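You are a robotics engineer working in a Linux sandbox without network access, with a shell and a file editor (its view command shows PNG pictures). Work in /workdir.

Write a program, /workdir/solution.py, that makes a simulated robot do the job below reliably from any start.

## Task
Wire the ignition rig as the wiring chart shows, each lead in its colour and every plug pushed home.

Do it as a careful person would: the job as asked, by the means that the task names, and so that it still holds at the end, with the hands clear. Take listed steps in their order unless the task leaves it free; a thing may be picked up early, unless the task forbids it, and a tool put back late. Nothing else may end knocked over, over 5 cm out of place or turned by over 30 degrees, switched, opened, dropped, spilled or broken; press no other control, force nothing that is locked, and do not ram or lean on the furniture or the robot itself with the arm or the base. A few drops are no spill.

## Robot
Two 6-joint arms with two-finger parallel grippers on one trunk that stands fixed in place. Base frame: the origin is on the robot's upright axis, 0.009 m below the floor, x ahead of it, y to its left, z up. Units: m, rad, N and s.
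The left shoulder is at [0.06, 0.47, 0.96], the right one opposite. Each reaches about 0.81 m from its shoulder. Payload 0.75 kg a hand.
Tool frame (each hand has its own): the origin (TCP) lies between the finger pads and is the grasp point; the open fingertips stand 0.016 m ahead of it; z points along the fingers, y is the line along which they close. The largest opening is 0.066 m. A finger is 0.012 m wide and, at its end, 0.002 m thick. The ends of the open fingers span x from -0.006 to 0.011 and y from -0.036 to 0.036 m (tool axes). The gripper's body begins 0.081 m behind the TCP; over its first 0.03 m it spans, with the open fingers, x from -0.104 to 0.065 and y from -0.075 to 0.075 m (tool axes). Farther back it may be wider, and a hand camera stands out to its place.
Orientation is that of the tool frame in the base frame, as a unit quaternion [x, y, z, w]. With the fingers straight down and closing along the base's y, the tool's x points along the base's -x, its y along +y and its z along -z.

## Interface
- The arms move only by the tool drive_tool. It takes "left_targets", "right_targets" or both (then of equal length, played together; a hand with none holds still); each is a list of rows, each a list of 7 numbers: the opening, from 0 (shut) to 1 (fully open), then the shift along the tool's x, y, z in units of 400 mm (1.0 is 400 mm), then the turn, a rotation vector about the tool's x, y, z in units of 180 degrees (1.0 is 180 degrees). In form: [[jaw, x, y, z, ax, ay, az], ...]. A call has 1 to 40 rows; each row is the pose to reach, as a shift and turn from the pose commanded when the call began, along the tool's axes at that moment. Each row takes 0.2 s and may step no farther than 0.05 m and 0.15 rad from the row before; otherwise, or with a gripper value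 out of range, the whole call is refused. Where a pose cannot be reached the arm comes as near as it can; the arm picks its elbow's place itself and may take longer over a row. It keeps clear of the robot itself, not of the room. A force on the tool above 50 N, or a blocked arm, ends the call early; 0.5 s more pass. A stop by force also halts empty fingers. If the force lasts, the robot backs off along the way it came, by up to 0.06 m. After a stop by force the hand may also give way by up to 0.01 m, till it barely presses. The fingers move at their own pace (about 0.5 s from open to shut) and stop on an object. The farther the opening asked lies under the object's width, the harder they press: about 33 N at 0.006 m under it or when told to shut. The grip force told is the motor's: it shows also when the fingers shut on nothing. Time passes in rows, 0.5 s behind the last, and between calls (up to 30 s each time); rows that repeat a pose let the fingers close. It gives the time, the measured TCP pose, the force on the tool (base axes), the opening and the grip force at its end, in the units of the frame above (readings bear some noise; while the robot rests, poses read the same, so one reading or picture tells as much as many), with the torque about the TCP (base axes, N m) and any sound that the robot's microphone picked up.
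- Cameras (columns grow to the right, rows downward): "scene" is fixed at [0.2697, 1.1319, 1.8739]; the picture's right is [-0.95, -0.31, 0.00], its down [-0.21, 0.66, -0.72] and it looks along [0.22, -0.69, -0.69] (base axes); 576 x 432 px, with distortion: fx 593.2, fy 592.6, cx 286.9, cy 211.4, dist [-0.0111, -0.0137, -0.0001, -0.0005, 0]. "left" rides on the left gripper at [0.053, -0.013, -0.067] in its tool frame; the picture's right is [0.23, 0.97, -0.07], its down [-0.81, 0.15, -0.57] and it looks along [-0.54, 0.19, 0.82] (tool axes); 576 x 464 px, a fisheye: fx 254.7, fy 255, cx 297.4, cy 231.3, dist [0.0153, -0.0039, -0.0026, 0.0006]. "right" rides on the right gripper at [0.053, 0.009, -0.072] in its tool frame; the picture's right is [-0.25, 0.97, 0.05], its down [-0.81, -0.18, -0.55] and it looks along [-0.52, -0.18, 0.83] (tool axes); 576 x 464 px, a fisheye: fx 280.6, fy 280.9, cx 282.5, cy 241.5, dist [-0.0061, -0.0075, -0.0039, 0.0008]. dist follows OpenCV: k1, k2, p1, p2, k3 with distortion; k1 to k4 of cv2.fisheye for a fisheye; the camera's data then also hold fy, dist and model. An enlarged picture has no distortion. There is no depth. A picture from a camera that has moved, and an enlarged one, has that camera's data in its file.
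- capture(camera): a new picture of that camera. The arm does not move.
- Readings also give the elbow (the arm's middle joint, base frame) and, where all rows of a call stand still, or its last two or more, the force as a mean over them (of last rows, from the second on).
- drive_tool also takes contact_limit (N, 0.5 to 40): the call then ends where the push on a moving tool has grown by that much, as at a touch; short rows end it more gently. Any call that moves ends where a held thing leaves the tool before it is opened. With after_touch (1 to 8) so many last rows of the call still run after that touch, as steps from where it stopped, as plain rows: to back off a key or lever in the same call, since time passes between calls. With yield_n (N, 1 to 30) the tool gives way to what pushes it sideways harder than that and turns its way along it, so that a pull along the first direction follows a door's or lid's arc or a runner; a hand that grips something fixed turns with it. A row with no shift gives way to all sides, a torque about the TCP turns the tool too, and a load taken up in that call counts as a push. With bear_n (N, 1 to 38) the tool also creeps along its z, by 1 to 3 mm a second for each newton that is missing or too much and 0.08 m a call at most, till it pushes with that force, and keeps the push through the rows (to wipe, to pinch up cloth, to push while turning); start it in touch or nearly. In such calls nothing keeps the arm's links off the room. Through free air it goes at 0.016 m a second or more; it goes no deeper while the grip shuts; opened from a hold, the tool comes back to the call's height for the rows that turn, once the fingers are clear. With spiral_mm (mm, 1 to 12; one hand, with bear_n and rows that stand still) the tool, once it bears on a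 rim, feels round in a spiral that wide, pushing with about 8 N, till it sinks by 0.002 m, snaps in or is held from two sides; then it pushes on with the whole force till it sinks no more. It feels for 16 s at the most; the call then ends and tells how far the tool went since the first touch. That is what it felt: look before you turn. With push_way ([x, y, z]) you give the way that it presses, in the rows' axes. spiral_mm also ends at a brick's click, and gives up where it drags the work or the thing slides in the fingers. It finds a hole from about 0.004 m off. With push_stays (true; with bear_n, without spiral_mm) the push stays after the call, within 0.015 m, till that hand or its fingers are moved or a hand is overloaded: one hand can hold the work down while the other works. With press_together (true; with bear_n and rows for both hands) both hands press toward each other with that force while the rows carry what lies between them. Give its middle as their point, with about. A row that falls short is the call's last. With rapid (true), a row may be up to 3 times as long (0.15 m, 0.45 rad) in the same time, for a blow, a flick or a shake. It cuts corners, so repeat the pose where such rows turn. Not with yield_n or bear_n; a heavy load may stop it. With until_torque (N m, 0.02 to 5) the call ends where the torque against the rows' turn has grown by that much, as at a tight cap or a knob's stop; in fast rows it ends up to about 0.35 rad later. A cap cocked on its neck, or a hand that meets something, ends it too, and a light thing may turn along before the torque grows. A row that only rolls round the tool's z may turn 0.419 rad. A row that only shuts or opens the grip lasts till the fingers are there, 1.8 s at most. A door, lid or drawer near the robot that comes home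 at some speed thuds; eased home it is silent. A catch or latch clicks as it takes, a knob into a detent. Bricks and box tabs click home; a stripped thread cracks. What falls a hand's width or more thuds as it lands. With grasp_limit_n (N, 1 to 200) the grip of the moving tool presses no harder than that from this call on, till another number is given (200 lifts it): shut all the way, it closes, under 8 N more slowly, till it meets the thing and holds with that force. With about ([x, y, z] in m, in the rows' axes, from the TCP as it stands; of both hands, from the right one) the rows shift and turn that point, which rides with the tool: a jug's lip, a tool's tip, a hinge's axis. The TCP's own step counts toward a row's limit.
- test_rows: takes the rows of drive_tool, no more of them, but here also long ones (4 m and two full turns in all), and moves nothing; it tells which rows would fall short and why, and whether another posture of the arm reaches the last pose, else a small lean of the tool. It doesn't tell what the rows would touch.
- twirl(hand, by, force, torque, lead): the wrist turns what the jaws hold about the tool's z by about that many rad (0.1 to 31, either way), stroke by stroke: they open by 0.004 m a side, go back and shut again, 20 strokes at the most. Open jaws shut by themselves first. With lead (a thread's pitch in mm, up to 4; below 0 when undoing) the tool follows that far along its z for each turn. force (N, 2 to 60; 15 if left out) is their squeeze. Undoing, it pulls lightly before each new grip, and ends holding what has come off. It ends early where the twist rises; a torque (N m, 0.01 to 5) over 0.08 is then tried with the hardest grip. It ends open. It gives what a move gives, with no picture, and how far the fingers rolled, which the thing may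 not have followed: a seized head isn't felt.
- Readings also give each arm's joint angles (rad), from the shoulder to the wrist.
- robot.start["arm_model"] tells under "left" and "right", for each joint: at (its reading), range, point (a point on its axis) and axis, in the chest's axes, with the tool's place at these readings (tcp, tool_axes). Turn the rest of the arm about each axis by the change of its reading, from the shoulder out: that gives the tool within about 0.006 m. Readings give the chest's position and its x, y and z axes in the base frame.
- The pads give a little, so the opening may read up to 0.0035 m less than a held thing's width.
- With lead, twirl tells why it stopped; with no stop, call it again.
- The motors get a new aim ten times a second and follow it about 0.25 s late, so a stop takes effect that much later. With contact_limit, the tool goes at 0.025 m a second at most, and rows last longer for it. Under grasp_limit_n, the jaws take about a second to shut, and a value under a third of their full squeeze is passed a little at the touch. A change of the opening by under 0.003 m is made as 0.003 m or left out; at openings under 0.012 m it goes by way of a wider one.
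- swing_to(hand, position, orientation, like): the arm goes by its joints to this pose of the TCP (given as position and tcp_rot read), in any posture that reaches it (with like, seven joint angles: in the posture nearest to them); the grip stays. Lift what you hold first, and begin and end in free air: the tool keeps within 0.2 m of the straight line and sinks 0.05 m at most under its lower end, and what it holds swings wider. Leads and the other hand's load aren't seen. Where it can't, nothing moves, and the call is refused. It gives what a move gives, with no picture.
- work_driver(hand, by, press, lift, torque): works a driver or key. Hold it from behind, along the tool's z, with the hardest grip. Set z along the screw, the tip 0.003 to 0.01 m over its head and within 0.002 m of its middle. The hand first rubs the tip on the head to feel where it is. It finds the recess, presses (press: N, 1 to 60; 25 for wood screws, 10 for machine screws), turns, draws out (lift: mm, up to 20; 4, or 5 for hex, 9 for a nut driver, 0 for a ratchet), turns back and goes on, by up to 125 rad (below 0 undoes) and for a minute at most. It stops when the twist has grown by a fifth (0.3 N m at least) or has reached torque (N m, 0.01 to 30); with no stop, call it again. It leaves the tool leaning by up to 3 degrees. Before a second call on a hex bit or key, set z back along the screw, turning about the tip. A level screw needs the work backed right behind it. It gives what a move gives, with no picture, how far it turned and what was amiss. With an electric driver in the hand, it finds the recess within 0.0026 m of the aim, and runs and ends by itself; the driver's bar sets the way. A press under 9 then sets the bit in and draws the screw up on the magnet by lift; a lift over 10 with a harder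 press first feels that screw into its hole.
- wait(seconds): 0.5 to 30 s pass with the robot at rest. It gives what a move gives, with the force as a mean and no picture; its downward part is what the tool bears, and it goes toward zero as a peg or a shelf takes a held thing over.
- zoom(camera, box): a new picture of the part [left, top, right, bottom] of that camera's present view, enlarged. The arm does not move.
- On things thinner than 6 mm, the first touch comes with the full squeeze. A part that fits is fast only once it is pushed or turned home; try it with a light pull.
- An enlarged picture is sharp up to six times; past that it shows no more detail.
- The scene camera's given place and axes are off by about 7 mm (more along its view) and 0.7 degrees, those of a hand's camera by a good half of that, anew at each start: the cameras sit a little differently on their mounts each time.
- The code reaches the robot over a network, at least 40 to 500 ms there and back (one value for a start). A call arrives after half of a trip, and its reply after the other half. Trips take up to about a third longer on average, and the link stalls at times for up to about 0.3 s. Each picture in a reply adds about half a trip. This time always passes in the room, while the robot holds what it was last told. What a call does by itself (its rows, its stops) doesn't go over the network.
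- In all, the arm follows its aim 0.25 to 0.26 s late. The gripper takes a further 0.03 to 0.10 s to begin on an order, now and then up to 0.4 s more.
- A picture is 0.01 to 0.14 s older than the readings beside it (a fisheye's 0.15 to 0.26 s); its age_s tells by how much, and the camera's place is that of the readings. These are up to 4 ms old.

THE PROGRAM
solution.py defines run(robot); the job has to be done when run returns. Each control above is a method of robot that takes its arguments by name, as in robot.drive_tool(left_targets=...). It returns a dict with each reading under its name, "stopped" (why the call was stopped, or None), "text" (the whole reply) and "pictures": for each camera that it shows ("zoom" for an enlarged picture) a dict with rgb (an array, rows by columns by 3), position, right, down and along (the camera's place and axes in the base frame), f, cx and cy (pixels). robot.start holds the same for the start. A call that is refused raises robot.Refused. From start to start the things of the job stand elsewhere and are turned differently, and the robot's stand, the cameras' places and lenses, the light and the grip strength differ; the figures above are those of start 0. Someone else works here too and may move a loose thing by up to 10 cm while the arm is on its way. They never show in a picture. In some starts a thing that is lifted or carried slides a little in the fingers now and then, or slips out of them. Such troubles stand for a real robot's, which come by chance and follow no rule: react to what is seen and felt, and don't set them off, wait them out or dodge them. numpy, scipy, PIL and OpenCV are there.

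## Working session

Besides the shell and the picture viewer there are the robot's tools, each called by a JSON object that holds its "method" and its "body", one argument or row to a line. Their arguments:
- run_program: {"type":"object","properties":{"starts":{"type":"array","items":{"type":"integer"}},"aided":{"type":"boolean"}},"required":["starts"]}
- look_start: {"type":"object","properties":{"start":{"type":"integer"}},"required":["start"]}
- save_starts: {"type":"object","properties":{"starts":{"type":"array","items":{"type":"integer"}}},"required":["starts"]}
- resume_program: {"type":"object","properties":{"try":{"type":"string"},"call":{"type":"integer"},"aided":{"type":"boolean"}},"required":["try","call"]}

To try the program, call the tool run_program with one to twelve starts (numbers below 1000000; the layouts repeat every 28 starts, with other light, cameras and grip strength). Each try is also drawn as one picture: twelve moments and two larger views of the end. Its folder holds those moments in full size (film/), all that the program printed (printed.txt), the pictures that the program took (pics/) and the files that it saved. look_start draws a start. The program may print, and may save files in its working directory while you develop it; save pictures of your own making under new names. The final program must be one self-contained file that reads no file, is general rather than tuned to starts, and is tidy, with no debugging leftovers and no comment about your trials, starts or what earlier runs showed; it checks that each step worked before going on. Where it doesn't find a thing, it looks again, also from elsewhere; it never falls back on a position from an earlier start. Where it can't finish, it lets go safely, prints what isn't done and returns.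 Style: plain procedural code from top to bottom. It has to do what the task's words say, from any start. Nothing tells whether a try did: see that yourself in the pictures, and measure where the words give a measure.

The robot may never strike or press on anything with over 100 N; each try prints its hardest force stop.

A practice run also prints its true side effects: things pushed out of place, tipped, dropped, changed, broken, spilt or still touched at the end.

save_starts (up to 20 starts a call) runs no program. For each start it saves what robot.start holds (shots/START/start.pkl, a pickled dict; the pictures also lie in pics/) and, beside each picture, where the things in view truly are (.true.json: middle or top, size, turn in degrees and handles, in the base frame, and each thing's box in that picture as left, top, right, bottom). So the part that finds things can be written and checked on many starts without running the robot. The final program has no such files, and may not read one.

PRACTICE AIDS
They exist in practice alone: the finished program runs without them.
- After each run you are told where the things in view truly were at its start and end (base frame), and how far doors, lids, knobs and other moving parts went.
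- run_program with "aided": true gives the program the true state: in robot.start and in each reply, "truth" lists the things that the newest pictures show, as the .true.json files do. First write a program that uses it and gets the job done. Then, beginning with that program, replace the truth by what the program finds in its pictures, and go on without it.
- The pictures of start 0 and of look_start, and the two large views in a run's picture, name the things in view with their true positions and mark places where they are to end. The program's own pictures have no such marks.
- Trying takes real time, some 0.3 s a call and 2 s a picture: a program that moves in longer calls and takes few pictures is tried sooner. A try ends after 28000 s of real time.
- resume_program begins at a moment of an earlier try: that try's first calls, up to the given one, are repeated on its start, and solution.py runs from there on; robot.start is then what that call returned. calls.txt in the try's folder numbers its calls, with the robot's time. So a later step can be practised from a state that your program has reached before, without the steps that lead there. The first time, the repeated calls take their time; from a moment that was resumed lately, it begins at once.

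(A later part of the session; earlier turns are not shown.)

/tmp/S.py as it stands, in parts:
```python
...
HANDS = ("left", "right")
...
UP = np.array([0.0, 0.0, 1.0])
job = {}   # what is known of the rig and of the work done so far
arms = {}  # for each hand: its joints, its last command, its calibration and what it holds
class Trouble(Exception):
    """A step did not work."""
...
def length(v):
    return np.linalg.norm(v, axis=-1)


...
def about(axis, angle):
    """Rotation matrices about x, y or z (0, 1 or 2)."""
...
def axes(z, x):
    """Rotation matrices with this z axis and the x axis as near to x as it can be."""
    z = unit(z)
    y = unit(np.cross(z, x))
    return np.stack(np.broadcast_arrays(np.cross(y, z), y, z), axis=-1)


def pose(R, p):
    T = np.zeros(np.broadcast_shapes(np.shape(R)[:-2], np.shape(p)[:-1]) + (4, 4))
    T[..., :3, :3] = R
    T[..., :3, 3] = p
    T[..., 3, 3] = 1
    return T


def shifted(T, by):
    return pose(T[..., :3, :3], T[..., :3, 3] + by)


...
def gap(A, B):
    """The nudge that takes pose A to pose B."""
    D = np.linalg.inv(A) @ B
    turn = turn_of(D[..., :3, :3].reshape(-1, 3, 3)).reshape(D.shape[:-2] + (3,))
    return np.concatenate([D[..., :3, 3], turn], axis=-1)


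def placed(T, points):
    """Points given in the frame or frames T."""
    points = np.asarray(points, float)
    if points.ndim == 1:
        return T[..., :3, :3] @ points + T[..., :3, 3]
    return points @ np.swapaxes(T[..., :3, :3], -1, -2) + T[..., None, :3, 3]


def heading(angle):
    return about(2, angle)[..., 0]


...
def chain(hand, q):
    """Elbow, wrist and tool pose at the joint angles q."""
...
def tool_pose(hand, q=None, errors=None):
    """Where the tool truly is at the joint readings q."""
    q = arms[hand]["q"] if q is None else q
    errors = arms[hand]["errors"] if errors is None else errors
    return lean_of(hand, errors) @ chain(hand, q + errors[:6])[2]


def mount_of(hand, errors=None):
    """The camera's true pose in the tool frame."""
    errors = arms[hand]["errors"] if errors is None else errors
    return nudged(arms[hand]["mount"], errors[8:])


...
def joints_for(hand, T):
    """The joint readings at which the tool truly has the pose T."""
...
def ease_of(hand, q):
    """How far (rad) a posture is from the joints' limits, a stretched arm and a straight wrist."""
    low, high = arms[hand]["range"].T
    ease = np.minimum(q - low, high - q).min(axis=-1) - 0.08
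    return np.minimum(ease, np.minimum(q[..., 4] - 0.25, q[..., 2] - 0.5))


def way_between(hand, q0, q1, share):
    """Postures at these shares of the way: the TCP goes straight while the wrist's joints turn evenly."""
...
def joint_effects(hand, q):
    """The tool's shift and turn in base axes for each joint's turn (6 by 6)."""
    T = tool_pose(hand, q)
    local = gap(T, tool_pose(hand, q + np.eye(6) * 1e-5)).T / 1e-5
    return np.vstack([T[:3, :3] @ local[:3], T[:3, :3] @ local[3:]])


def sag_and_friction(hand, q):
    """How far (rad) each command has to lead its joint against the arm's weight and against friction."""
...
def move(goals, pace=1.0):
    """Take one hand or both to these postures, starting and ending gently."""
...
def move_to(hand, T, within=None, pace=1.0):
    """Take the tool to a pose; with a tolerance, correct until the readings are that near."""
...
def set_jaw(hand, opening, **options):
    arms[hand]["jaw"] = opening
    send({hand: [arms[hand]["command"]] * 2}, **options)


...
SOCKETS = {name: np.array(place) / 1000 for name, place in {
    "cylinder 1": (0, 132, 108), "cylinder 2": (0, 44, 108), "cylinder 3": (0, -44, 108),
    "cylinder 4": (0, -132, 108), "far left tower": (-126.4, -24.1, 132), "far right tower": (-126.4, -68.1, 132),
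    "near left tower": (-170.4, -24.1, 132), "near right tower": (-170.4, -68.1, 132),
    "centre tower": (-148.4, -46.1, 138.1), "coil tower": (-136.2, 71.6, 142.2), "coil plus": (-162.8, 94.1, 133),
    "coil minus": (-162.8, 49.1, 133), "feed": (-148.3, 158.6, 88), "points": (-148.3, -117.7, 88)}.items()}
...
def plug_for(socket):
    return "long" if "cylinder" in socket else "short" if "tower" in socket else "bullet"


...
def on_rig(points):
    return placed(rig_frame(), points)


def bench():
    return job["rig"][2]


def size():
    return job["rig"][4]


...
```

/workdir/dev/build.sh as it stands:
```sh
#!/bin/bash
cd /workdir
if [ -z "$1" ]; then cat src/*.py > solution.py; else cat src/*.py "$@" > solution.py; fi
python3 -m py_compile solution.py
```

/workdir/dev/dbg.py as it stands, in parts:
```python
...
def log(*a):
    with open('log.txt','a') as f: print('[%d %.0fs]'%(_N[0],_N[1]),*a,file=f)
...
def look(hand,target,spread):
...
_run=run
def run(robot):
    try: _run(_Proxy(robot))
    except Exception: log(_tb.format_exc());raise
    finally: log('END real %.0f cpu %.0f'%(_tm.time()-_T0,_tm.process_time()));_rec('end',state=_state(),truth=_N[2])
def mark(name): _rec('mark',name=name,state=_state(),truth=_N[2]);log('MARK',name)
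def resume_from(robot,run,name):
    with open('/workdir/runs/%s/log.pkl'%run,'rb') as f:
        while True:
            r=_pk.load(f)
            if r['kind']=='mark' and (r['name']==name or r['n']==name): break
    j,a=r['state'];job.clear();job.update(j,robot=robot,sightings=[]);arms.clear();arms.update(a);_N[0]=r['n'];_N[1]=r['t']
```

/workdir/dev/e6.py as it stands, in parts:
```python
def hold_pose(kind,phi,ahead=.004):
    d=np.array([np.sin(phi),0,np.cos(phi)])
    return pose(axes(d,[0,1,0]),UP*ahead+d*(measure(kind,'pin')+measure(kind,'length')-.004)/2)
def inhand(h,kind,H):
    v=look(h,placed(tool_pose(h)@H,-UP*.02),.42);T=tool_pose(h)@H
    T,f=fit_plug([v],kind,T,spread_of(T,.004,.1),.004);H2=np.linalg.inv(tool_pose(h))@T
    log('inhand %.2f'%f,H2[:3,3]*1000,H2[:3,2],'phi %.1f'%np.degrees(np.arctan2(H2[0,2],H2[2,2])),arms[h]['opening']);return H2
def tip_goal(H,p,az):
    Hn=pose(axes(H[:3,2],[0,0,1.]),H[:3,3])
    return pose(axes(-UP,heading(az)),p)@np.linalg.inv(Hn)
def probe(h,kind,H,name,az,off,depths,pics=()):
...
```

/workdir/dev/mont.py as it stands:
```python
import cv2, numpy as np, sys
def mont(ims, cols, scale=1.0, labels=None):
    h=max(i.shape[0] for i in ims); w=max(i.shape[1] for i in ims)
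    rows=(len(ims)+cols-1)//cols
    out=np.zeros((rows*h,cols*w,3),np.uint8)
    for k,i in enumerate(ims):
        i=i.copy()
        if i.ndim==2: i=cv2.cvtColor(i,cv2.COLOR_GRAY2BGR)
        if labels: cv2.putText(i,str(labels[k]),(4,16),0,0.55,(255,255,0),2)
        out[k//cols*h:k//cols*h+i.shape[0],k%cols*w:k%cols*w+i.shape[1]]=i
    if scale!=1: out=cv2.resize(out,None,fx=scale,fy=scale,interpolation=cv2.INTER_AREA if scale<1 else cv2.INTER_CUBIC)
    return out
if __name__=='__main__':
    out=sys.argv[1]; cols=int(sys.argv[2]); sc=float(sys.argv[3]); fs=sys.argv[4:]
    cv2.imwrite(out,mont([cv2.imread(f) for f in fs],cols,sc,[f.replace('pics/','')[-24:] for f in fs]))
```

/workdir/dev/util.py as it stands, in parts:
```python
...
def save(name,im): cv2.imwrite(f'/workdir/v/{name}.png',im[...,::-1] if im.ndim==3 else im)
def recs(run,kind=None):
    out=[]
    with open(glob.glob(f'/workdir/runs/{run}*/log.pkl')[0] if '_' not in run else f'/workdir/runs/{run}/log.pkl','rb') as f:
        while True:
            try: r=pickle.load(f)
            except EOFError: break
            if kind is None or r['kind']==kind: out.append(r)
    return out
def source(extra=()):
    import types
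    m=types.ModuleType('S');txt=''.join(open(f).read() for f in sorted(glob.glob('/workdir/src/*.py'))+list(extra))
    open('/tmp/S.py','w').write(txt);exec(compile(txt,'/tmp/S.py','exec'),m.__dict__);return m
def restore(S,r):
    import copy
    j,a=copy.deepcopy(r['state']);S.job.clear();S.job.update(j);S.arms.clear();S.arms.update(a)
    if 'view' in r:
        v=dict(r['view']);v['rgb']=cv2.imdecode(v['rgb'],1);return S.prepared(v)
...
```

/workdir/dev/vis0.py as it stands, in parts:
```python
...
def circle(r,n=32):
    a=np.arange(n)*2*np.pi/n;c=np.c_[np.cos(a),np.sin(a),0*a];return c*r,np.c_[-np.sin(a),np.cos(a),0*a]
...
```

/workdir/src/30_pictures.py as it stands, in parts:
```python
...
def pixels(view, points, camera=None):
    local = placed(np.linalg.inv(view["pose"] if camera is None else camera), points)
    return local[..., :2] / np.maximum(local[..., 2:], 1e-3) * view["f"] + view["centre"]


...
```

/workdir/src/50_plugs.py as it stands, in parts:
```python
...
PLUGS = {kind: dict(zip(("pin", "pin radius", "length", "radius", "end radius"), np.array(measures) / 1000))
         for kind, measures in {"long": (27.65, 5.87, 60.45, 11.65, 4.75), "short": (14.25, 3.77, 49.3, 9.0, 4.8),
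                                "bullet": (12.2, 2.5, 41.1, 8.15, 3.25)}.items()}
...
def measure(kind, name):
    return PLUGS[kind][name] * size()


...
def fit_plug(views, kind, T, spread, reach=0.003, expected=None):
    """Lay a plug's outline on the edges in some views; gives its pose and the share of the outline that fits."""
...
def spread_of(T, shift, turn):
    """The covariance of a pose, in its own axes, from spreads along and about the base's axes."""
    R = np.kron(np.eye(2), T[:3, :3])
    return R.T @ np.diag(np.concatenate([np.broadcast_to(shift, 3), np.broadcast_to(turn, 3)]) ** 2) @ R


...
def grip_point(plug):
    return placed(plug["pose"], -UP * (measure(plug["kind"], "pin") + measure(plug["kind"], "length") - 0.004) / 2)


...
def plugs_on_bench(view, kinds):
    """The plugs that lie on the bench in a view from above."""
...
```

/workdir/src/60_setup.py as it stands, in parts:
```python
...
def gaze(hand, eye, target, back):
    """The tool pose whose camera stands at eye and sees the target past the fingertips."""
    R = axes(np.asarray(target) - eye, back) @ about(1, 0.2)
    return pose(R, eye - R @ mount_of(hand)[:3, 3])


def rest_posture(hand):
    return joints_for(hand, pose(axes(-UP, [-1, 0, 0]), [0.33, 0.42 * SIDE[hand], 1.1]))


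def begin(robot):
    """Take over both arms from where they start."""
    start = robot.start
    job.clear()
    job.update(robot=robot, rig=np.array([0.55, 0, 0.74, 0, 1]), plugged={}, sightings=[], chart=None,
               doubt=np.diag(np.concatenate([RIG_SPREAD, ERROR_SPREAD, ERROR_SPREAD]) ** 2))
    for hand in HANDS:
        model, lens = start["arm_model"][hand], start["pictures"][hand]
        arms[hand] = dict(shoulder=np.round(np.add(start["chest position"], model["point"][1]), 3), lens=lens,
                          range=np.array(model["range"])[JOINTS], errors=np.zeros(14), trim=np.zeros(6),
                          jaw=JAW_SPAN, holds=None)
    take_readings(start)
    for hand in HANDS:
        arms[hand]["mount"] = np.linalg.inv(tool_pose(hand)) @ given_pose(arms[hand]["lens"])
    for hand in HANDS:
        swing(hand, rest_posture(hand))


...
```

View /workdir/v/a.png

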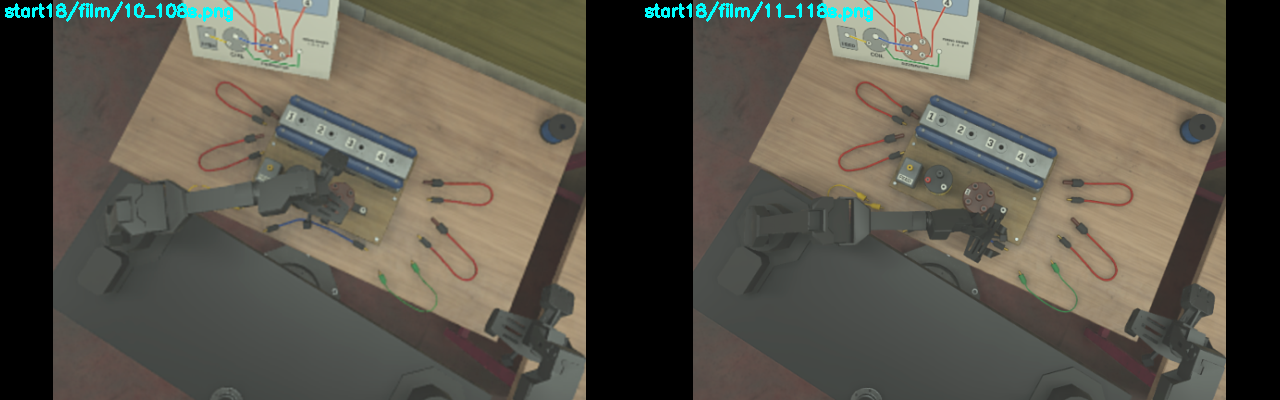

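```bash
cd /workdir
cat > src/55_room.py <<'EOF'
# ---------------------------------------------------------------- keeping clear

# The rig's parts as upright blocks: middle x and y, half length and width, radius of the corners, top.
BLOCKS = np.array([(-67.5, 0, 143, 201, 0, 22), (0, 0, 67, 187, 0, 104), (46, 0, 14, 180, 0, 114),
                   (-46, 0, 14, 180, 0, 114), (-162.5, 158.6, 32, 25, 0, 73), (-148.4, 71.6, 0, 0, 37, 120),
                   (-148.4, -46.1, 0, 0, 43, 114), (-198, -46.1, 10, 17, 0, 72), (-148.4, -108, 10, 20, 0, 70),
                   *[(x * 1000, y * 1000, 0, 0, 8, z * 1000) for x, y, z in SOCKETS.values()]]) / 1000

# Balls (x, y, z and radius) that fill a finger, with y counted from its pad, and the rest of the hand.
FINGER = np.array([(-4, 1.5, 14, 2.5), (2.5, 1.5, 14, 2.5), (9, 1.5, 14, 2.5), (-7, 2.5, 5, 3.5), (2, 2.5, 5, 3.5),
                   (11, 2.5, 5, 3.5), (-10, 3, -6, 4.5), (2, 4, -6, 5), (13, 3, -6, 4.5), (-14, 4, -19, 6),
                   (1, 6, -19, 7), (16, 4, -19, 6), (-18, 5, -33, 8), (0, 8, -33, 10), (19, 5, -33, 8),
                   (-20, 7, -47, 10), (0, 10, -47, 12), (20, 7, -47, 10), (-12, 12, -64, 17), (12, 12, -64, 17)]) / 1000
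PALM = np.array([*[(x, y, -89, 18) for x in (-6, 6) for y in range(-64, 65, 16)], (-45, 0, -125, 24),
                 *[(x, y, z, 19) for x, z in ((-72, -120), (-100, -112), (-108, -132)) for y in (-9, 9)],
                 (32, 0, -100, 16), (0, 0, -125, 38), (0, 0, -160, 36), (0, 0, -200, 42)]) / 1000


def balls(hand, q):
    """Middles and radii of the balls that fill an arm, its hand and its camera."""
    elbow, wrist, _ = chain(hand, q + arms[hand]["errors"][:6])
    finger = FINGER + [0, max(arms[hand]["jaw"], arms[hand]["opening"]) / 2, 0, 0]
    parts = np.vstack([finger, finger * [1, -1, 1, 1], PALM, [*placed(mount_of(hand), -UP * 0.015), 0.02]])
    forearm = wrist[..., None, :] + (elbow - wrist)[..., None, :] * np.linspace(0.12, 1, 8)[:, None]
    return np.concatenate([placed(tool_pose(hand, q), parts[:, :3]), forearm], axis=-2), np.append(parts[:, 3], [0.042] * 8)


def room_at(points):
    """How far points are from the bench, the rig, its plugs, the chart and the robot's trunk."""
    plugs = [(*SOCKETS[name][:2], 0, 0, plug["radius"], SOCKETS[name][2] + plug["length"] - plug["pin"] - 0.004)
             for name in job["plugged"] for plug in [PLUGS[plug_for(name)]]]
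    blocks = np.vstack([BLOCKS, *plugs]) * size()
    local = (points - job["rig"][:3]) @ about(2, job["rig"][3])
    x, y, z = np.moveaxis(local, -1, 0)
    chart = np.maximum.reduce([0.11 - x + 0.25 * z, -y, z - 0.33])
    trunk = np.maximum(points[..., 0] - 0.17, points[..., 2] - 0.86)
    room = np.minimum(np.minimum.reduce([z, chart, trunk]), 0.09)
    near = (z < 0.27) & (np.abs(y) < 0.3) & (np.abs(x + 0.07) < 0.25)
    beside = length(np.maximum(np.abs(local[near][:, None, :2] - blocks[:, :2]) - blocks[:, 2:4], 0)) - blocks[:, 4]
    above = z[near][:, None] - blocks[:, 5]
    away = np.hypot(np.maximum(beside, 0), np.maximum(above, 0)) + np.minimum(np.maximum(beside, above), 0)
    room[near] = np.minimum(room[near], away.min(axis=1))
    return room


def apart(middles, radii, others, other_radii):
    """The least distance between two sets of balls."""
    squares = (np.sum(middles ** 2, axis=-1)[..., None] + np.sum(others ** 2, axis=-1)[..., None, :]
               - 2 * middles @ np.swapaxes(others, -1, -2))
    return np.min(np.sqrt(np.abs(squares)) - radii[:, None] - other_radii, axis=(-1, -2), initial=1.0)


def room_for(hand, q):
    """The room (m) that postures leave round an arm; below zero also for those that it can't take with ease."""
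    middles, radii = balls(hand, q)
    return np.minimum((room_at(middles) - radii).min(axis=-1), ease_of(hand, q) * 0.2)


def held_pose(hand, q=None):
    return tool_pose(hand, q) @ arms[hand]["holds"]["pose"]


def lead_ends(postures):
    """Where the lead in work leaves its plugs, for those that are in a hand or in a socket."""
    ends = [placed(held_pose(hand, postures[hand]), -UP * measure(arms[hand]["holds"]["kind"], "length"))
            for hand in HANDS if arms[hand]["holds"]]
    return ends + [on_rig(SOCKETS[name] + UP * 0.033) for name in job["sockets"] if name in job["plugged"] and ends]


def room_for_both(postures):
    """The room that the arms have from things and from each other, and the slack of the lead they hold."""
    rooms = [room_for(hand, q) for hand, q in postures.items()]
    rooms += [room_at(held_pose(hand, q)[..., None, :3, 3])[..., 0] for hand, q in postures.items() if arms[hand]["holds"]]
    postures = {hand: postures.get(hand, arms[hand]["q"]) for hand in HANDS}
    rooms.append(apart(*balls("left", postures["left"]), *balls("right", postures["right"])) - 0.005)
    ends = lead_ends(postures)
    if len(ends) == 2:
        rooms.append(job["span"] - length(ends[0] - ends[1]))
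    return np.minimum.reduce(np.broadcast_arrays(*rooms))


def room_from_leads(hand, q):
    middles, radii = balls(hand, q)
    if arms[hand]["holds"]:
        middles = np.concatenate([middles, placed(held_pose(hand, q), -UP * [[0.005], [0.025]])], axis=-2)
        radii = np.append(radii, [0.005, 0.01])
    return apart(middles, radii, job["leads"], 0.004)


def route_cost(stops):
    """What a route through these postures costs: a little for its length and much for any lack of room."""
    ways = {hand: np.vstack([way_between(hand, a[hand], b[hand], np.linspace(0, 1, 25))
                             for a, b in zip(stops, stops[1:])]) for hand in stops[0]}
    room = room_for_both(ways)
    cost = 500 * max(min(0.02, room[0], room[-1]) - 0.002 - room.min(), 0)
    for hand, way in ways.items():
        steps = length(np.diff(tool_pose(hand, way)[:, :3, 3], axis=0)) + 0.05 * length(np.diff(way, axis=0))
        cost += steps @ (1 + 300 * np.maximum(0.03 - room_from_leads(hand, way[1:]), 0))
    return cost, room.min() > min(0.006, room[0] - 0.002, room[-1] - 0.002)


def travel(goals, pace=1.0):
    """Take one hand or both to these postures by a route that keeps clear of things."""
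    start = {hand: arms[hand]["q"] for hand in goals}
    best = [start, goals]
    cost, clear = route_cost(best)
    direct = sum(length(gap(tool_pose(hand), tool_pose(hand, q))[:3]) + 0.05 * length(q - start[hand])
                 for hand, q in goals.items())
    random = np.random.default_rng(0)
    for attempt in range(400):
        if clear and cost < direct * 1.1 + 0.02 + attempt * 0.005:
            break
        stops, scatter = best[1:-1], 0.03
        if attempt % 2 == 0 or not stops:
            stops, scatter = [{hand: way_between(hand, start[hand], q, [np.clip(share + random.normal(0, 0.15), 0, 1)])[0]
                               for hand, q in goals.items()} for share in ([0.5], [0.15, 0.85])[attempt % 4 // 2]], 0.07
        stops = [{hand: joints_for(hand, shifted(tool_pose(hand, q), random.normal(UP * (scatter - 0.03) * 1.5, scatter)))
                  for hand, q in stop.items()} for stop in stops]
        if all(ease_of(hand, q) > 0 for stop in stops for hand, q in stop.items()):
            other_cost, other_clear = route_cost([start, *stops, goals])
            if other_cost < cost:
                best, cost, clear = [start, *stops, goals], other_cost, other_clear
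    if not clear:
        raise Trouble("no clear way was found for the arms")
    for stop in best[1:]:
        move(stop, pace)


EOF
sed -i 's/plugged={}, sightings=\[\], chart=None,/plugged={}, sightings=[], sockets=[],\n               leads=np.zeros((0, 3)),/' src/60_setup.py
python3 - <<'EOF'
s=open('/workdir/dev/e6.py').read()
a=s.index('def run(robot)')
s=s[:a]+'''def run(robot):
    resume_from(robot,'010_start18','cal');job.update(sockets=[],leads=np.zeros((0,3)));h='left'
    tg=np.array([.33,0,bench()]);move_to(h,gaze(h,np.array([.3,.05,1.1]),tg,[-1,0,0]))
    P=[p for p in plugs_on_bench(look(h,tg,.7),['short']) if p['colour']=='blue'];p=max(P,key=lambda p:p['pose'][1,3]);kind='short'
    # pictures of the right hand
    move({h:rest_posture(h)})
    c=np.array([.35,-.08,1.05])
    move_to(h,gaze(h,np.array([.27,.2,1.25]),c+UP*.07,-UP))
    for a in(0,1.57,3.14,4.2):
        T=pose(axes(-UP,heading(a+1.57)),c)
        if ease_of('right',joints_for('right',T))>0: move_to('right',T);look(h,c+UP*.09,.55)
    move({'right':rest_posture('right')});move({h:rest_posture(h)})
    tg=np.array([.48,.35,bench()]);move_to(h,gaze(h,np.array([.45,.36,1.1]),tg,[-1,0,0]))
    P=plugs_on_bench(look(h,tg,.7),['short'])
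    H=hold_pose(kind,np.radians(54),.0125)
    def goal(p):
        d=p['pose'][:3,2];return pose(axes(d,np.cross(d,UP)),p['pose'][:3,3])@np.linalg.inv(H)
    set_jaw(h,.036)
    for p in P: log(p['pose'][:3,2:].T,room_for(h,joints_for(h,shifted(goal(p),UP*np.array([[0],[.01],[.03]])))))
    p=max(P,key=lambda p:room_for(h,joints_for(h,shifted(goal(p),UP*.01))));G=goal(p)
    if room_for(h,joints_for(h,G))<-.002: return
    move_to(h,shifted(G,UP*.2));move_to(h,shifted(G,UP*.035),within=.001)
    v=look(h,grip_point(p),.4);p['pose'],f=fit_plug([v],kind,p['pose'],spread_of(p['pose'],.004,.1),.006);log(f)
    G=goal(p);move_to(h,G,within=.001,pace=.4);log(arms[h]['force']);set_jaw(h,0);H=inhand(h,kind,H)
    move_to(h,shifted(G,UP*.36));H=inhand(h,kind,H)
    az=job['rig'][3]-.6;name='coil tower'
    move_to(h,tip_goal(H,on_rig(SOCKETS[name])+UP*.15,az));arms[h]['H']=H;mark('over')
    H=probe(h,kind,H,name,az,(0,0,0),list(range(0,40,2))+list(range(36,-20,-4)),(0,10,20,30,38,-8))
    for off in((0,2,0),(0,4,0),(3,0,0),(-3,0,0)):
        H=probe(h,kind,H,name,az,off,[2,4,6,9,12],(12,))
'''
open('/workdir/dev/e6.py','w').write(s)
EOF
dev/build.sh dev/e6.py dev/dbg.py
```

```text
(no output)
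```

{"method": "resume_program", "body": {
  "try": "010_start18",
  "call": 40,
  "aided": true
}}

```text
start 18: the program ran to its end; ended at 304 s after 160 calls; force stops 0; side effects: ig lead1 a is still touched; picture: runs/011_start18/film.png
truly, at the start (base frame, m): red plug lead middle [0.541, 0.46, 0.749]; short black plug middle [0.516, 0.36, 0.753], turned 158.0 degrees; long black plug middle [0.555, 0.342, 0.756], turned 50.0 degrees; red plug lead middle [0.36, 0.4, 0.749]; short black plug middle [0.421, 0.31, 0.753], turned 80.0 degrees; long black plug middle [0.462, 0.345, 0.756], turned 171.0 degrees; red plug lead middle [0.457, -0.375, 0.749]; short black plug middle [0.454, -0.262, 0.753], turned 107.0 degrees; long black plug middle [0.518, -0.278, 0.756], turned 146.0 degrees; red plug lead middle [0.652, -0.311, 0.749]; short black plug middle [0.58, -0.23, 0.753], turned 90.0 degrees; long black plug middle [0.623, -0.199, 0.756], turned 168.0 degrees; blue coil lead middle [0.324, 0.037, 0.749]; short black plug middle [0.249, 0.154, 0.753], turned 50.0 degrees; short black plug middle [0.344, -0.105, 0.753], turned 169.0 degrees; yellow wire middle [0.229, 0.378, 0.748]
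truly, at the end (base frame, m): red plug lead middle [0.402, 0.078, 0.969]; short black plug middle [0.421, 0.149, 0.938], turned 152.0 degrees; long black plug middle [0.403, 0.084, 0.816], turned 156.0 degrees; red plug lead middle [0.36, 0.4, 0.749]; short black plug middle [0.421, 0.31, 0.753], turned 80.0 degrees; long black plug middle [0.462, 0.345, 0.756], turned 171.0 degrees; red plug lead middle [0.457, -0.375, 0.749]; short black plug middle [0.454, -0.262, 0.753], turned 107.0 degrees; long black plug middle [0.518, -0.278, 0.756], turned 146.0 degrees; red plug lead middle [0.652, -0.311, 0.749]; short black plug middle [0.58, -0.23, 0.753], turned 90.0 degrees; long black plug middle [0.623, -0.199, 0.756], turned 168.0 degrees; blue coil lead middle [0.324, 0.037, 0.749]; short black plug middle [0.249, 0.154, 0.753], turned 50.0 degrees; short black plug middle [0.344, -0.105, 0.753], turned 169.0 degrees; yellow wire middle [0.229, 0.378, 0.748]
```

```bash
cd /workdir && cut -c1-200 runs/011*/log.txt | tr -s ' '
```

```text
[58 158s] [[ 0.0301 -0.9995 -0.0004]
 [ 0.5128 0.3337 0.7557]] [0.0027 0.0127 0.0327]
[58 158s] [[ 0.778 -0.628 -0.0188]
 [ 0.4368 0.2939 0.7542]] [ 0.0019 0.0059 -0.0012]
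[64 168s] 0.8072821
[69 174s] [ 7.6 0.9 -6.9]
[71 175s] inhand 0.40 [24.5629 0.5466 33.0582] [0.7813 0.0172 0.6239] phi 51.4 0.0155
[73 180s] inhand 0.50 [23.8483 0.7746 34.2453] [0.7705 0.0181 0.6372] phi 50.4 0.0155
[74 188s] MARK over
[80 193s] inhand 0.76 [26.3677 -0.0775 30.3723] [0.8149 0.0002 0.5796] phi 54.6 0.0168
[81 193s] corr [-0.3896 0.4696 0.1986] ['label', 'label', 'coil minus', 'coil tower', 'cylinder 2', 'cylinder 1', 'coil plus', 'cylinder 3', 'cylinder 4', 'label', 'far left tower', 'bolt', 'bolt', 
[87 200s] off (0, 0, 0) cmd 0 tip [ 0.9 -1.5 2.6] tilt [0.4 0.2] F [ 0.1 -2. 1.6] [0.07, -0.06, 0.06] dq [-2. 4. 3. -6. -0. 13.] 0.0168
[88 200s] inhand 0.75 [26.385 -0.0672 30.3473] [0.8155 0.0008 0.5788] phi 54.6 0.0168
[89 201s] off (0, 0, 0) cmd 2 tip [ 1.6 -2. 3.2] tilt [0.6 0.1] F [ 2.1 -1.6 1.9] [0.07, 0.11, -0.06] dq [ -2. 8. 6. -12. 2. 19.] 0.0168
[90 202s] off (0, 0, 0) cmd 4 tip [ 2.3 -2.9 2.4] tilt [ 0.8 -0. ] F [ 1.1 -1.5 2.3] [0.03, 0.06, -0.06] dq [-2. 9. 8. -9. 4. 16.] 0.0168
[91 203s] off (0, 0, 0) cmd 6 tip [ 2.5 -3. 0.6] tilt [ 0.8 -0.2] F [ 0.6 -0.1 3.2] [0.06, 0.11, -0.08] dq [ -2. 9. 9. -10. 4. 15.] 0.0168
[92 204s] off (0, 0, 0) cmd 8 tip [ 2.7 -3. -0.5] tilt [ 1. -0.2] F [-0.1 0.2 3.9] [0.01, 0.09, -0.06] dq [-2. 11. 8. -3. 3. 9.] 0.0168
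[93 205s] off (0, 0, 0) cmd 10 tip [ 3. -3.1 -0.6] tilt [ 1.3 -0.2] F [-0.3 0.3 5.2] [0.05, 0.09, -0.09] dq [-2. 15. 7. 6. 1. 1.] 0.0168
[94 205s] inhand 0.74 [26.0183 0.0194 30.8164] [0.8067 0.0032 0.5909] phi 53.8 0.0168
[95 207s] off (0, 0, 0) cmd 12 tip [ 3.4 -3. -0.6] tilt [ 1.5 -0.2] F [-1.3 1.8 6.8] [0.06, 0.14, -0.03] dq [-2. 19. 7. 7. 1. 3.] 0.0168
[96 208s] off (0, 0, 0) cmd 14 tip [ 4.1 -2.8 -0.7] tilt [ 1.7 -0.2] F [-2.2 2.6 7.8] [0.04, 0.08, -0.02] dq [-2. 21. 9. -1. -0. 11.] 0.0168
[97 209s] off (0, 0, 0) cmd 16 tip [ 5.1 -2.9 -0.7] tilt [ 2.1 -0.2] F [-3.7 2.7 10.2] [0.12, 0.17, -0.05] dq [-2. 24. 9. 12. -3. -2.] 0.0168
[98 210s] off (0, 0, 0) cmd 18 tip [ 5.6 -3. -0.6] tilt [ 2.2 -0.3] F [-4.7 5.1 10.3] [0.03, 0.13, -0.01] dq [ -3. 27. 12. -12. -4. 18.] 0.0168
[99 211s] off (0, 0, 0) cmd 20 tip [ 6.5 -3. -0.6] tilt [ 2.5 -0.2] F [-6.8 7.2 12.9] [0.14, 0.18, -0.06] dq [ -3. 30. 14. -13. -5. 23.] 0.0168
[100 211s] inhand 0.74 [26.1586 0.0097 30.6323] [0.8107 0.0027 0.5854] phi 54.2 0.0168
[101 212s] off (0, 0, 0) cmd 22 tip [ 7.6 -3.2 -0.6] tilt [ 2.7 -0.4] F [-7.5 7. 14.5] [0.23, 0.27, -0.02] dq [ -3. 32. 17. -18. -5. 25.] 0.0168
[102 213s] off (0, 0, 0) cmd 24 tip [ 8.6 -3.4 -0.7] tilt [ 3.1 -0.4] F [-7.9 5.8 17.1] [0.24, 0.22, -0.06] dq [-3. 34. 17. -3. -9. 12.] 0.0168
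[103 214s] off (0, 0, 0) cmd 26 tip [ 9.2 -3.5 -0.6] tilt [ 3.3 -0.3] F [-7.5 7.6 16.5] [0.28, 0.28, -0.05] dq [ -3. 37. 19. -11. -8. 22.] 0.0168
[104 215s] off (0, 0, 0) cmd 28 tip [10.1 -3.4 -0.6] tilt [ 3.5 -0.4] F [-7.4 7.3 18.2] [0.2, 0.29, -0.05] dq [ -3. 40. 21. -14. -9. 24.] 0.0168
[105 216s] off (0, 0, 0) cmd 30 tip [11.2 -3.7 -0.9] tilt [ 3.9 -0.5] F [-8.1 8.4 20.5] [0.25, 0.25, -0.07] dq [ -3. 41. 21. -2. -13. 12.] 0.0168
[106 216s] inhand 0.75 [27.5325 0.1724 28.2773] [0.8546 0.0094 0.5193] phi 58.7 0.0168
[107 218s] off (0, 0, 0) cmd 32 tip [11.5 -3.7 -0.9] tilt [ 4.2 -0.5] F [-9.4 8.4 22. ] [0.29, 0.23, -0.04] dq [ -4. 45. 21. -3. -15. 14.] 0.0168
[108 219s] off (0, 0, 0) cmd 34 tip [12.4 -3.6 -0.6] tilt [ 4.5 -0.5] F [-8.5 9.6 21.6] [0.24, 0.25, -0.05] dq [ -3. 48. 21. -1. -17. 13.] 0.0168
[109 220s] off (0, 0, 0) cmd 36 tip [13.3 -3.7 -0.7] tilt [ 4.8 -0.5] F [-9.7 10.5 23.1] [0.23, 0.2, -0.06] dq [ -3. 51. 23. -1. -19. 14.] 0.0168
[110 221s] off (0, 0, 0) cmd 38 tip [14.5 -4. -1. ] tilt [ 5.2 -0.6] F [-8.7 10.3 25.4] [0.23, 0.21, -0.04] dq [ -4. 51. 24. 5. -23. 8.] 0.0168
[111 221s] inhand 0.74 [28.3234 0.2425 26.5232] [0.8832 0.0126 0.4688] phi 62.0 0.0168
[112 222s] off (0, 0, 0) cmd 36 tip [14.8 -3.9 -0.9] tilt [ 5.3 -0.5] F [-5.4 7.8 18.9] [0.04, -0.21, 0.07] dq [ -4. 45. 24. 18. -29. -6.] 0.0168
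[113 223s] off (0, 0, 0) cmd 32 tip [15.2 -3.8 -0.9] tilt [ 4.8 -0.3] F [-2.3 3. 14.3] [-0.05, -0.29, 0.07] dq [ -5. 34. 29. 11. -27. 1.] 0.0168
[114 224s] off (0, 0, 0) cmd 28 tip [14.8 -3.8 -0.8] tilt [ 4.3 -0.1] F [ 2.9 -1.5 9.3] [-0.21, -0.49, 0.04] dq [ -6. 25. 31. 6. -27. 6.] 0.0168
[115 226s] off (0, 0, 0) cmd 24 tip [13.2 -3.6 -0.5] tilt [ 3.8 -0. ] F [ 5.8 -5.2 4.9] [-0.24, -0.53, 0.06] dq [ -6. 20. 28. 9. -25. 2.] 0.0168
[116 226s] off (0, 0, 0) cmd 20 tip [11.1 -3.4 -0.6] tilt [ 3.1 -0.1] F [ 6.8 -5.6 4. ] [-0.25, -0.49, 0.07] dq [ -5. 16. 25. 8. -20. -1.] 0.0168
[117 226s] inhand 0.73 [28.1198 0.2196 26.8172] [0.88 0.0118 0.4749] phi 61.6 0.0168
[118 228s] off (0, 0, 0) cmd 16 tip [ 9.3 -2.9 -0.8] tilt [2.5 0. ] F [ 4.5 -3.7 2.6] [-0.16, -0.4, 0.06] dq [ -4. 11. 21. 9. -16. -1.] 0.0168
[119 229s] off (0, 0, 0) cmd 12 tip [ 7.1 -2.6 -0.8] tilt [1.9 0. ] F [ 4.7 -3.8 2.2] [-0.07, -0.29, 0.1] dq [ -4. 7. 17. 4. -13. 1.] 0.0168
[120 230s] off (0, 0, 0) cmd 8 tip [ 4.5 -1.8 -2.4] tilt [1. 0.1] F [ 1.9 -2.6 -0.5] [0.03, -0.11, 0.1] dq [ -3. 1. 14. -12. -8. 13.] 0.0168
[121 231s] off (0, 0, 0) cmd 4 tip [ 3.3 -0.3 -3.6] tilt [0.4 0.2] F [ 4.1 -3.9 -2.9] [-0.07, -0.2, 0.02] dq [ 0. -7. 10. -2. -5. 4.] 0.0168
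[122 232s] off (0, 0, 0) cmd 0 tip [ 2.3 0. -2.6] tilt [-0. 0.4] F [ 3.8 -4.8 -4.7] [-0.09, -0.23, 0.03] dq [ 1. -12. 8. -1. -4. 4.] 0.0168
[123 232s] inhand 0.70 [27.7644 0.2654 27.3653] [0.8732 0.0125 0.4871] phi 60.8 0.0168
[124 234s] off (0, 0, 0) cmd -4 tip [ 0.5 0.2 -1.4] tilt [-0.5 0.2] F [ 2.3 -2. -3.7] [0.01, -0.08, 0.06] dq [ 1. -13. 4. -6. -1. 6.] 0.0168
[125 235s] off (0, 0, 0) cmd -8 tip [-1.1 0.5 -1.1] tilt [-0.9 0.3] F [ 2.5 -1. -4.4] [-0.01, -0.03, 0.08] dq [ 1. -18. -0. -1. -1. -2.] 0.0168
[126 235s] inhand 0.71 [27.9061 0.2151 27.143 ] [0.8757 0.0111 0.4827] phi 61.1 0.0168
[127 236s] off (0, 0, 0) cmd -12 tip [-2.7 0.6 2.1] tilt [-1.1 0.3] F [-0.4 -0.8 -6.4] [0.02, -0.07, 0.11] dq [ 0. -15. -5. -5. 1. 3.] 0.0168
[128 237s] off (0, 0, 0) cmd -16 tip [-2.7 0.9 6.4] tilt [-1.2 0.3] F [-0.5 -0.8 -4.3] [0.05, -0.06, 0.05] dq [ 1. -14. -4. -15. 1. 12.] 0.0168
[130 239s] inhand 0.76 [28.298 0.0981 26.5478] [0.8822 0.0086 0.4707] phi 61.9 0.0168
[132 241s] inhand 0.75 [28.3578 0.1803 26.4208] [0.8839 0.0105 0.4676] phi 62.1 0.0168
[133 241s] corr [-0.5236 0.7507 -0.1403] ['coil plus', 'label', 'coil minus', 'label', 'label', 'label', 'cylinder 2', 'cylinder 1', 'cylinder 3', 'coil tower', 'bolt', 'far left tower', 'bolt', 'bol
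[138 246s] off (0, 2, 0) cmd 2 tip [2. 3.1 4.3] tilt [ 0.8 -0.1] F [ 0.7 -0.4 4.1] [0.11, 0.12, -0.04] dq [ -5. 6. 4. -14. -4. 14.] 0.0168
[139 247s] off (0, 2, 0) cmd 4 tip [2.3 2.7 2.8] tilt [ 0.8 -0.2] F [ 0.3 -0.8 3.2] [0.11, 0.11, -0.04] dq [ -5. 6. 6. -14. -2. 13.] 0.0168
[140 248s] off (0, 2, 0) cmd 6 tip [2.4 2.7 0.4] tilt [ 0.9 -0.2] F [ 1.6 -1.5 3.7] [0.12, 0.12, -0.06] dq [ -5. 5. 5. -10. -4. 9.] 0.0168
[141 249s] off (0, 2, 0) cmd 9 tip [ 3. 2.3 -0.9] tilt [ 1.1 -0.2] F [-0.6 -0.7 5. ] [0.06, -0.07, 0.06] dq [-5. 8. 7. -8. -2. 11.] 0.0168
[142 250s] off (0, 2, 0) cmd 12 tip [ 3.8 2. -0.9] tilt [ 1.2 -0.2] F [-3. 0.6 6.8] [0.2, 0.13, 0.0] dq [-3. 14. 9. -5. 4. 13.] 0.0168
[143 250s] inhand 0.70 [28.192 0.1903 26.6701] [0.8813 0.0102 0.4724] phi 61.8 0.0168
[145 253s] inhand 0.77 [28.3619 0.1536 26.4037] [0.8841 0.0098 0.4673] phi 62.1 0.0168
[151 258s] inhand 0.75 [28.3743 0.14 26.3855] [0.8842 0.0091 0.467 ] phi 62.2 0.0168
[152 258s] corr [-0.5335 0.6747 -0.0116] ['label', 'coil minus', 'label', 'label', 'label', 'cylinder 2', 'coil plus', 'cylinder 1', 'coil tower', 'cylinder 3', 'far left tower', 'bolt', 'bolt', 'bol
[158 264s] off (0, 4, 0) cmd 2 tip [1.3 4.9 3.5] tilt [0.6 0.1] F [-2.1 1.1 2.4] [0.04, -0.1, 0.06] dq [-2. 6. 2. -9. 1. 14.] 0.0168
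[159 265s] off (0, 4, 0) cmd 4 tip [0.6 2.9 1. ] tilt [ 0.2 -0. ] F [-2.7 0.7 3.1] [0.1, 0.13, -0.07] dq [-3. 7. 4. -6. 14. 14.] 0.0168
[160 266s] off (0, 4, 0) cmd 6 tip [0.9 3.2 0.1] tilt [ 0.3 -0. ] F [-2.5 1.5 3.1] [0.09, 0.14, -0.09] dq [ -2. 9. 5. -13. 15. 21.] 0.0168
[161 268s] off (0, 4, 0) cmd 9 tip [ 2.6 3.2 -0.5] tilt [ 0.8 -0.2] F [-0.8 -0.5 4.4] [0.14, 0.14, -0.03] dq [-3. 10. 8. -9. 8. 14.] 0.0168
[162 268s] off (0, 4, 0) cmd 12 tip [ 3.7 3.1 -0.5] tilt [ 1.2 -0.1] F [-4.1 2.8 7.1] [0.22, 0.14, -0.03] dq [-2. 15. 10. -9. 9. 19.] 0.0168
[163 268s] inhand 0.71 [28.2107 0.1401 26.636 ] [0.8817 0.0084 0.4718] phi 61.8 0.0168
[165 272s] inhand 0.77 [28.3807 0.0962 26.3664] [0.8845 0.0076 0.4666] phi 62.2 0.0168
[169 274s] inhand 0.75 [28.3891 0.1001 26.3491] [0.8847 0.0079 0.466 ] phi 62.2 0.0168
[170 274s] corr [-0.4715 0.6056 -0.0157] ['coil minus', 'label', 'label', 'label', 'label', 'cylinder 2', 'coil plus', 'cylinder 1', 'coil tower', 'cylinder 3', 'far left tower', 'bolt', 'bolt', 'bol
[176 281s] off (3, 0, 0) cmd 2 tip [4.1 0.1 2.9] tilt [ 0.5 -0.2] F [0.2 1.4 1.7] [0.04, 0.16, -0.08] dq [ -7. 5. 5. -17. 1. 16.] 0.0168
[177 282s] off (3, 0, 0) cmd 4 tip [ 4.5 -0.1 1.9] tilt [0.6 0.1] F [-0.7 1.3 3.2] [0.05, 0.12, -0.05] dq [ -7. 6. 7. -19. 1. 22.] 0.0168
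[178 283s] off (3, 0, 0) cmd 6 tip [ 4.9 -0.2 0.4] tilt [0.7 0. ] F [-0.8 -0.7 3.7] [0.08, 0.13, -0.04] dq [ -7. 6. 8. -22. 2. 25.] 0.0168
[179 284s] off (3, 0, 0) cmd 9 tip [ 5.7 -0.2 -0.3] tilt [ 0.9 -0.1] F [ 0.9 -1. 4.9] [0.14, 0.1, -0.05] dq [ -6. 10. 10. -21. 2. 23.] 0.0165
[180 285s] off (3, 0, 0) cmd 12 tip [ 6.6 -0.4 -0.8] tilt [ 1.3 -0.2] F [-2.1 1.6 6.8] [0.16, 0.0, 0.06] dq [ -6. 13. 11. -17. -0. 21.] 0.0165
[181 285s] inhand 0.73 [28.0184 0.161 26.9325] [0.8786 0.0084 0.4774] phi 61.5 0.0165
[183 288s] inhand 0.76 [28.3797 0.079 26.3654] [0.8846 0.0071 0.4662] phi 62.2 0.0165
[186 290s] inhand 0.74 [28.3907 0.0803 26.3439] [0.8849 0.0071 0.4658] phi 62.2 0.0165
[187 290s] corr [-0.4956 0.7502 0.1735] ['coil minus', 'label', 'label', 'label', 'label', 'cylinder 2', 'coil plus', 'coil tower', 'cylinder 1', 'cylinder 3', 'far left tower', 'bolt', 'bolt', 'bol
[193 297s] off (-3, 0, 0) cmd 2 tip [-1.8 -1.4 2.7] tilt [ 0.4 -0.3] F [-0.1 1.3 1.1] [0.06, 0.1, -0.08] dq [-2. 8. 6. -8. 6. 11.] 0.0165
[194 298s] off (-3, 0, 0) cmd 4 tip [-1.4 -0.6 1.5] tilt [ 0.5 -0.1] F [0.2 0.6 4. ] [0.1, 0.1, -0.09] dq [ -2. 9. 8. -15. 6. 21.] 0.0165
[195 299s] off (-3, 0, 0) cmd 6 tip [-1. -1. -0.7] tilt [ 0.5 -0.2] F [ 1. -0.2 2.9] [0.13, 0.1, -0.05] dq [ -2. 7. 9. -15. 6. 18.] 0.0165
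[196 300s] off (-3, 0, 0) cmd 9 tip [-0.2 -1. -2.5] tilt [ 0.6 -0.1] F [ 0.2 -0.7 3.4] [0.11, 0.1, -0.06] dq [ -2. 8. 11. -16. 7. 21.] 0.0165
[197 301s] off (-3, 0, 0) cmd 12 tip [ 0.6 -0.6 -2.8] tilt [ 1. -0.2] F [-5.3 3.4 8.3] [0.22, 0.27, -0.01] dq [ -2. 13. 12. -18. 2. 21.] 0.0165
[198 301s] inhand 0.68 [28.0034 0.1331 26.9568] [0.8787 0.0074 0.4774] phi 61.5 0.0165
[200 304s] inhand 0.75 [28.4034 0.062 26.3189] [0.8852 0.0066 0.4651] phi 62.3 0.0165
[200 304s] END real 369 cpu 7
```

```bash
cd /workdir && cat > dev/t.py <<'EOF'
import sys,time;sys.path.insert(0,'dev')
from util import *
S=source()
R=recs('011');V=[r for r in R if r['kind']=='view'];ims=[]
for r in V[1:5]:
    v=restore(S,r);im=np.clip(v['rgb']*1.8,0,255).astype(np.uint8);m,rad=S.balls('right',S.arms['right']['q'])
    for c,a in zip(m,rad):
        z=S.placed(np.linalg.inv(v['pose']),c)[2];cv2.circle(im,tuple(S.pixels(v,c).astype(int)),int(a*v['f']/z),(0,255,255),1)
    ims.append(im)
for r in V:
    if r['n'] in(71,73,80,81,94,111,123,198):
        v=restore(S,r);ims.append(np.clip(v['rgb']*1.4,0,255).astype(np.uint8))
save('a',mont(ims,4,.8))
restore(S,V[-1]);h='left';X=[];Y=[];last=None
C={r['n']:r for r in R if r['kind']=='call'}
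for r in R:
    if r['kind']=='send' and h in r['arms'] and r['n']>74:
        a=r['arms'][h];rep=C[r['n']]['reply'];J=S.joint_effects(h,a['q'])
        tau=-J.T@np.r_[rep.get('left_mean force',rep['left_wrist_force']),rep['left_torque']];dq=a['command']-a['q']-S.sag_and_friction(h,a['q'])[0]
        X.append(dq);Y.append(tau)
        if last is not None and (75<r['n']<88 or 145<r['n']<159): print(r['n'],'dcmd',((a['command']-last['command'])*1000).round(1),'dq',((a['q']-last['q'])*1000).round(1))
        last=a
X=np.array(X);Y=np.array(Y);print(a['q'])
for j in range(6):
    c=np.polyfit(X[:,j],Y[:,j],1);print(j,c,np.std(Y[:,j]-np.polyval(c,X[:,j])),np.std(Y[:,j]))
EOF
python3 dev/t.py | tr -s ' '
```

```text
76 dcmd [-3.1 2.1 0.4 -6.4 1.8 4.8] dq [ -6.7 4.2 1.4 -15.4 -6.8 11.5]
77 dcmd [ 3.2 0. -5.7 8.3 5.4 -10. ] dq [ 0.1 2.3 0.4 3.1 10.9 -0.9]
78 dcmd [ 2.7 -17.5 -9.6 -2.7 -4.7 -0.6] dq [ -0.4 -0.6 -4.1 13.9 -4.3 -20.1]
79 dcmd [ 3.1 -0.8 16.2 -9.6 2.2 14.6] dq [ 0.5 0.1 3.3 -47. 0.7 51.1]
82 dcmd [ 6.8 49.2 51.4 -519.4 18.6 502.9] dq [ 2.8 25.3 53.3 -478. 10.7 466. ]
83 dcmd [ 2.8 3.4 -16.5 -12.6 3.4 10.4] dq [ 0.3 4.2 -2.3 -21. -0.2 12.1]
84 dcmd [ 2.2 1.3 2.3 -2.1 3.5 4.4] dq [ 4. 1.3 -0.2 -15.9 3. 16.1]
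85 dcmd [ 0.2 0.6 4.2 12.9 2. -12.7] dq [ 3.2 3.1 0.1 5.2 9. -1.9]
86 dcmd [ -9.4 -17.4 2.8 3.3 -5.5 -2.7] dq [ 0.5 0.1 0. 27.9 0.5 -24.1]
87 dcmd [ 2.3 11.9 1.2 -35.9 0.4 35. ] dq [ -0.1 -0. 0.3 -48.9 -2.2 40.1]
146 dcmd [ 12.3 36.7 24.8 -45.5 25.1 59.3] dq [ 3.7 14.8 10.3 -47. 17.5 60.9]
147 dcmd [ 3. 1.2 0.5 10.5 3. -12. ] dq [ 6.4 3.9 1.3 14. 8.9 -9.9]
148 dcmd [ -2.2 -15.9 -2.5 -10.5 -4.5 11. ] dq [ 0.2 0.9 0.2 -1.9 -3.1 -1.9]
149 dcmd [-3.2 -2. -4.5 -2.5 0.3 2.9] dq [ 0.1 -0.4 0.1 -11.9 0.1 12. ]
150 dcmd [ -3.4 -1. -5.3 10.5 0.1 -12.1] dq [-1.5 -1.7 0. -0.2 -6.3 -0.1]
153 dcmd [-11.7 41. 22.9 -85.2 23.4 85.7] dq [ -5.1 22. 8. -63.1 27.3 67.1]
154 dcmd [-3.1 1.5 1.5 -5.9 -4.7 3.3] dq [-5.2 1.4 2.4 -8. -3.9 6.8]
155 dcmd [-0.5 0.8 0.3 -1.9 1.3 -1.2] dq [0.4 2.1 0.4 0.2 1.6 0.1]
156 dcmd [-0.7 -5.7 0.1 -1.9 -1.5 -1.7] dq [ -0.9 0.2 4.6 -17.9 0.3 10.2]
157 dcmd [ -0.3 -7.4 -16.5 14. -0.7 -11.6] dq [ -1.3 -0.2 -2.8 17.7 -0.4 -19.3]
158 dcmd [ 4.4 15.2 9.9 -27.1 10.8 33.1] dq [ -0.2 0.4 -0.2 -17.7 10.3 21.2]
[ 0.8815 0.0959 2.2361 -2.178 0.3978 2.4021]
0 [40.4061 0.0811] 0.436547563671218 0.4760722558868451
1 [192.296 0.0572] 0.7147268934594859 3.1847219429248126
2 [187.126 -0.5739] 0.6740639776165289 1.7969200337787403
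3 [7.7803 0.1902] 0.2024913441402549 0.21687398633311247
4 [54.9436 -0.2836] 0.6060032824924407 0.7793238972319009
5 [1.3523 0.0209] 0.03930910705558472 0.04107999516163758
```

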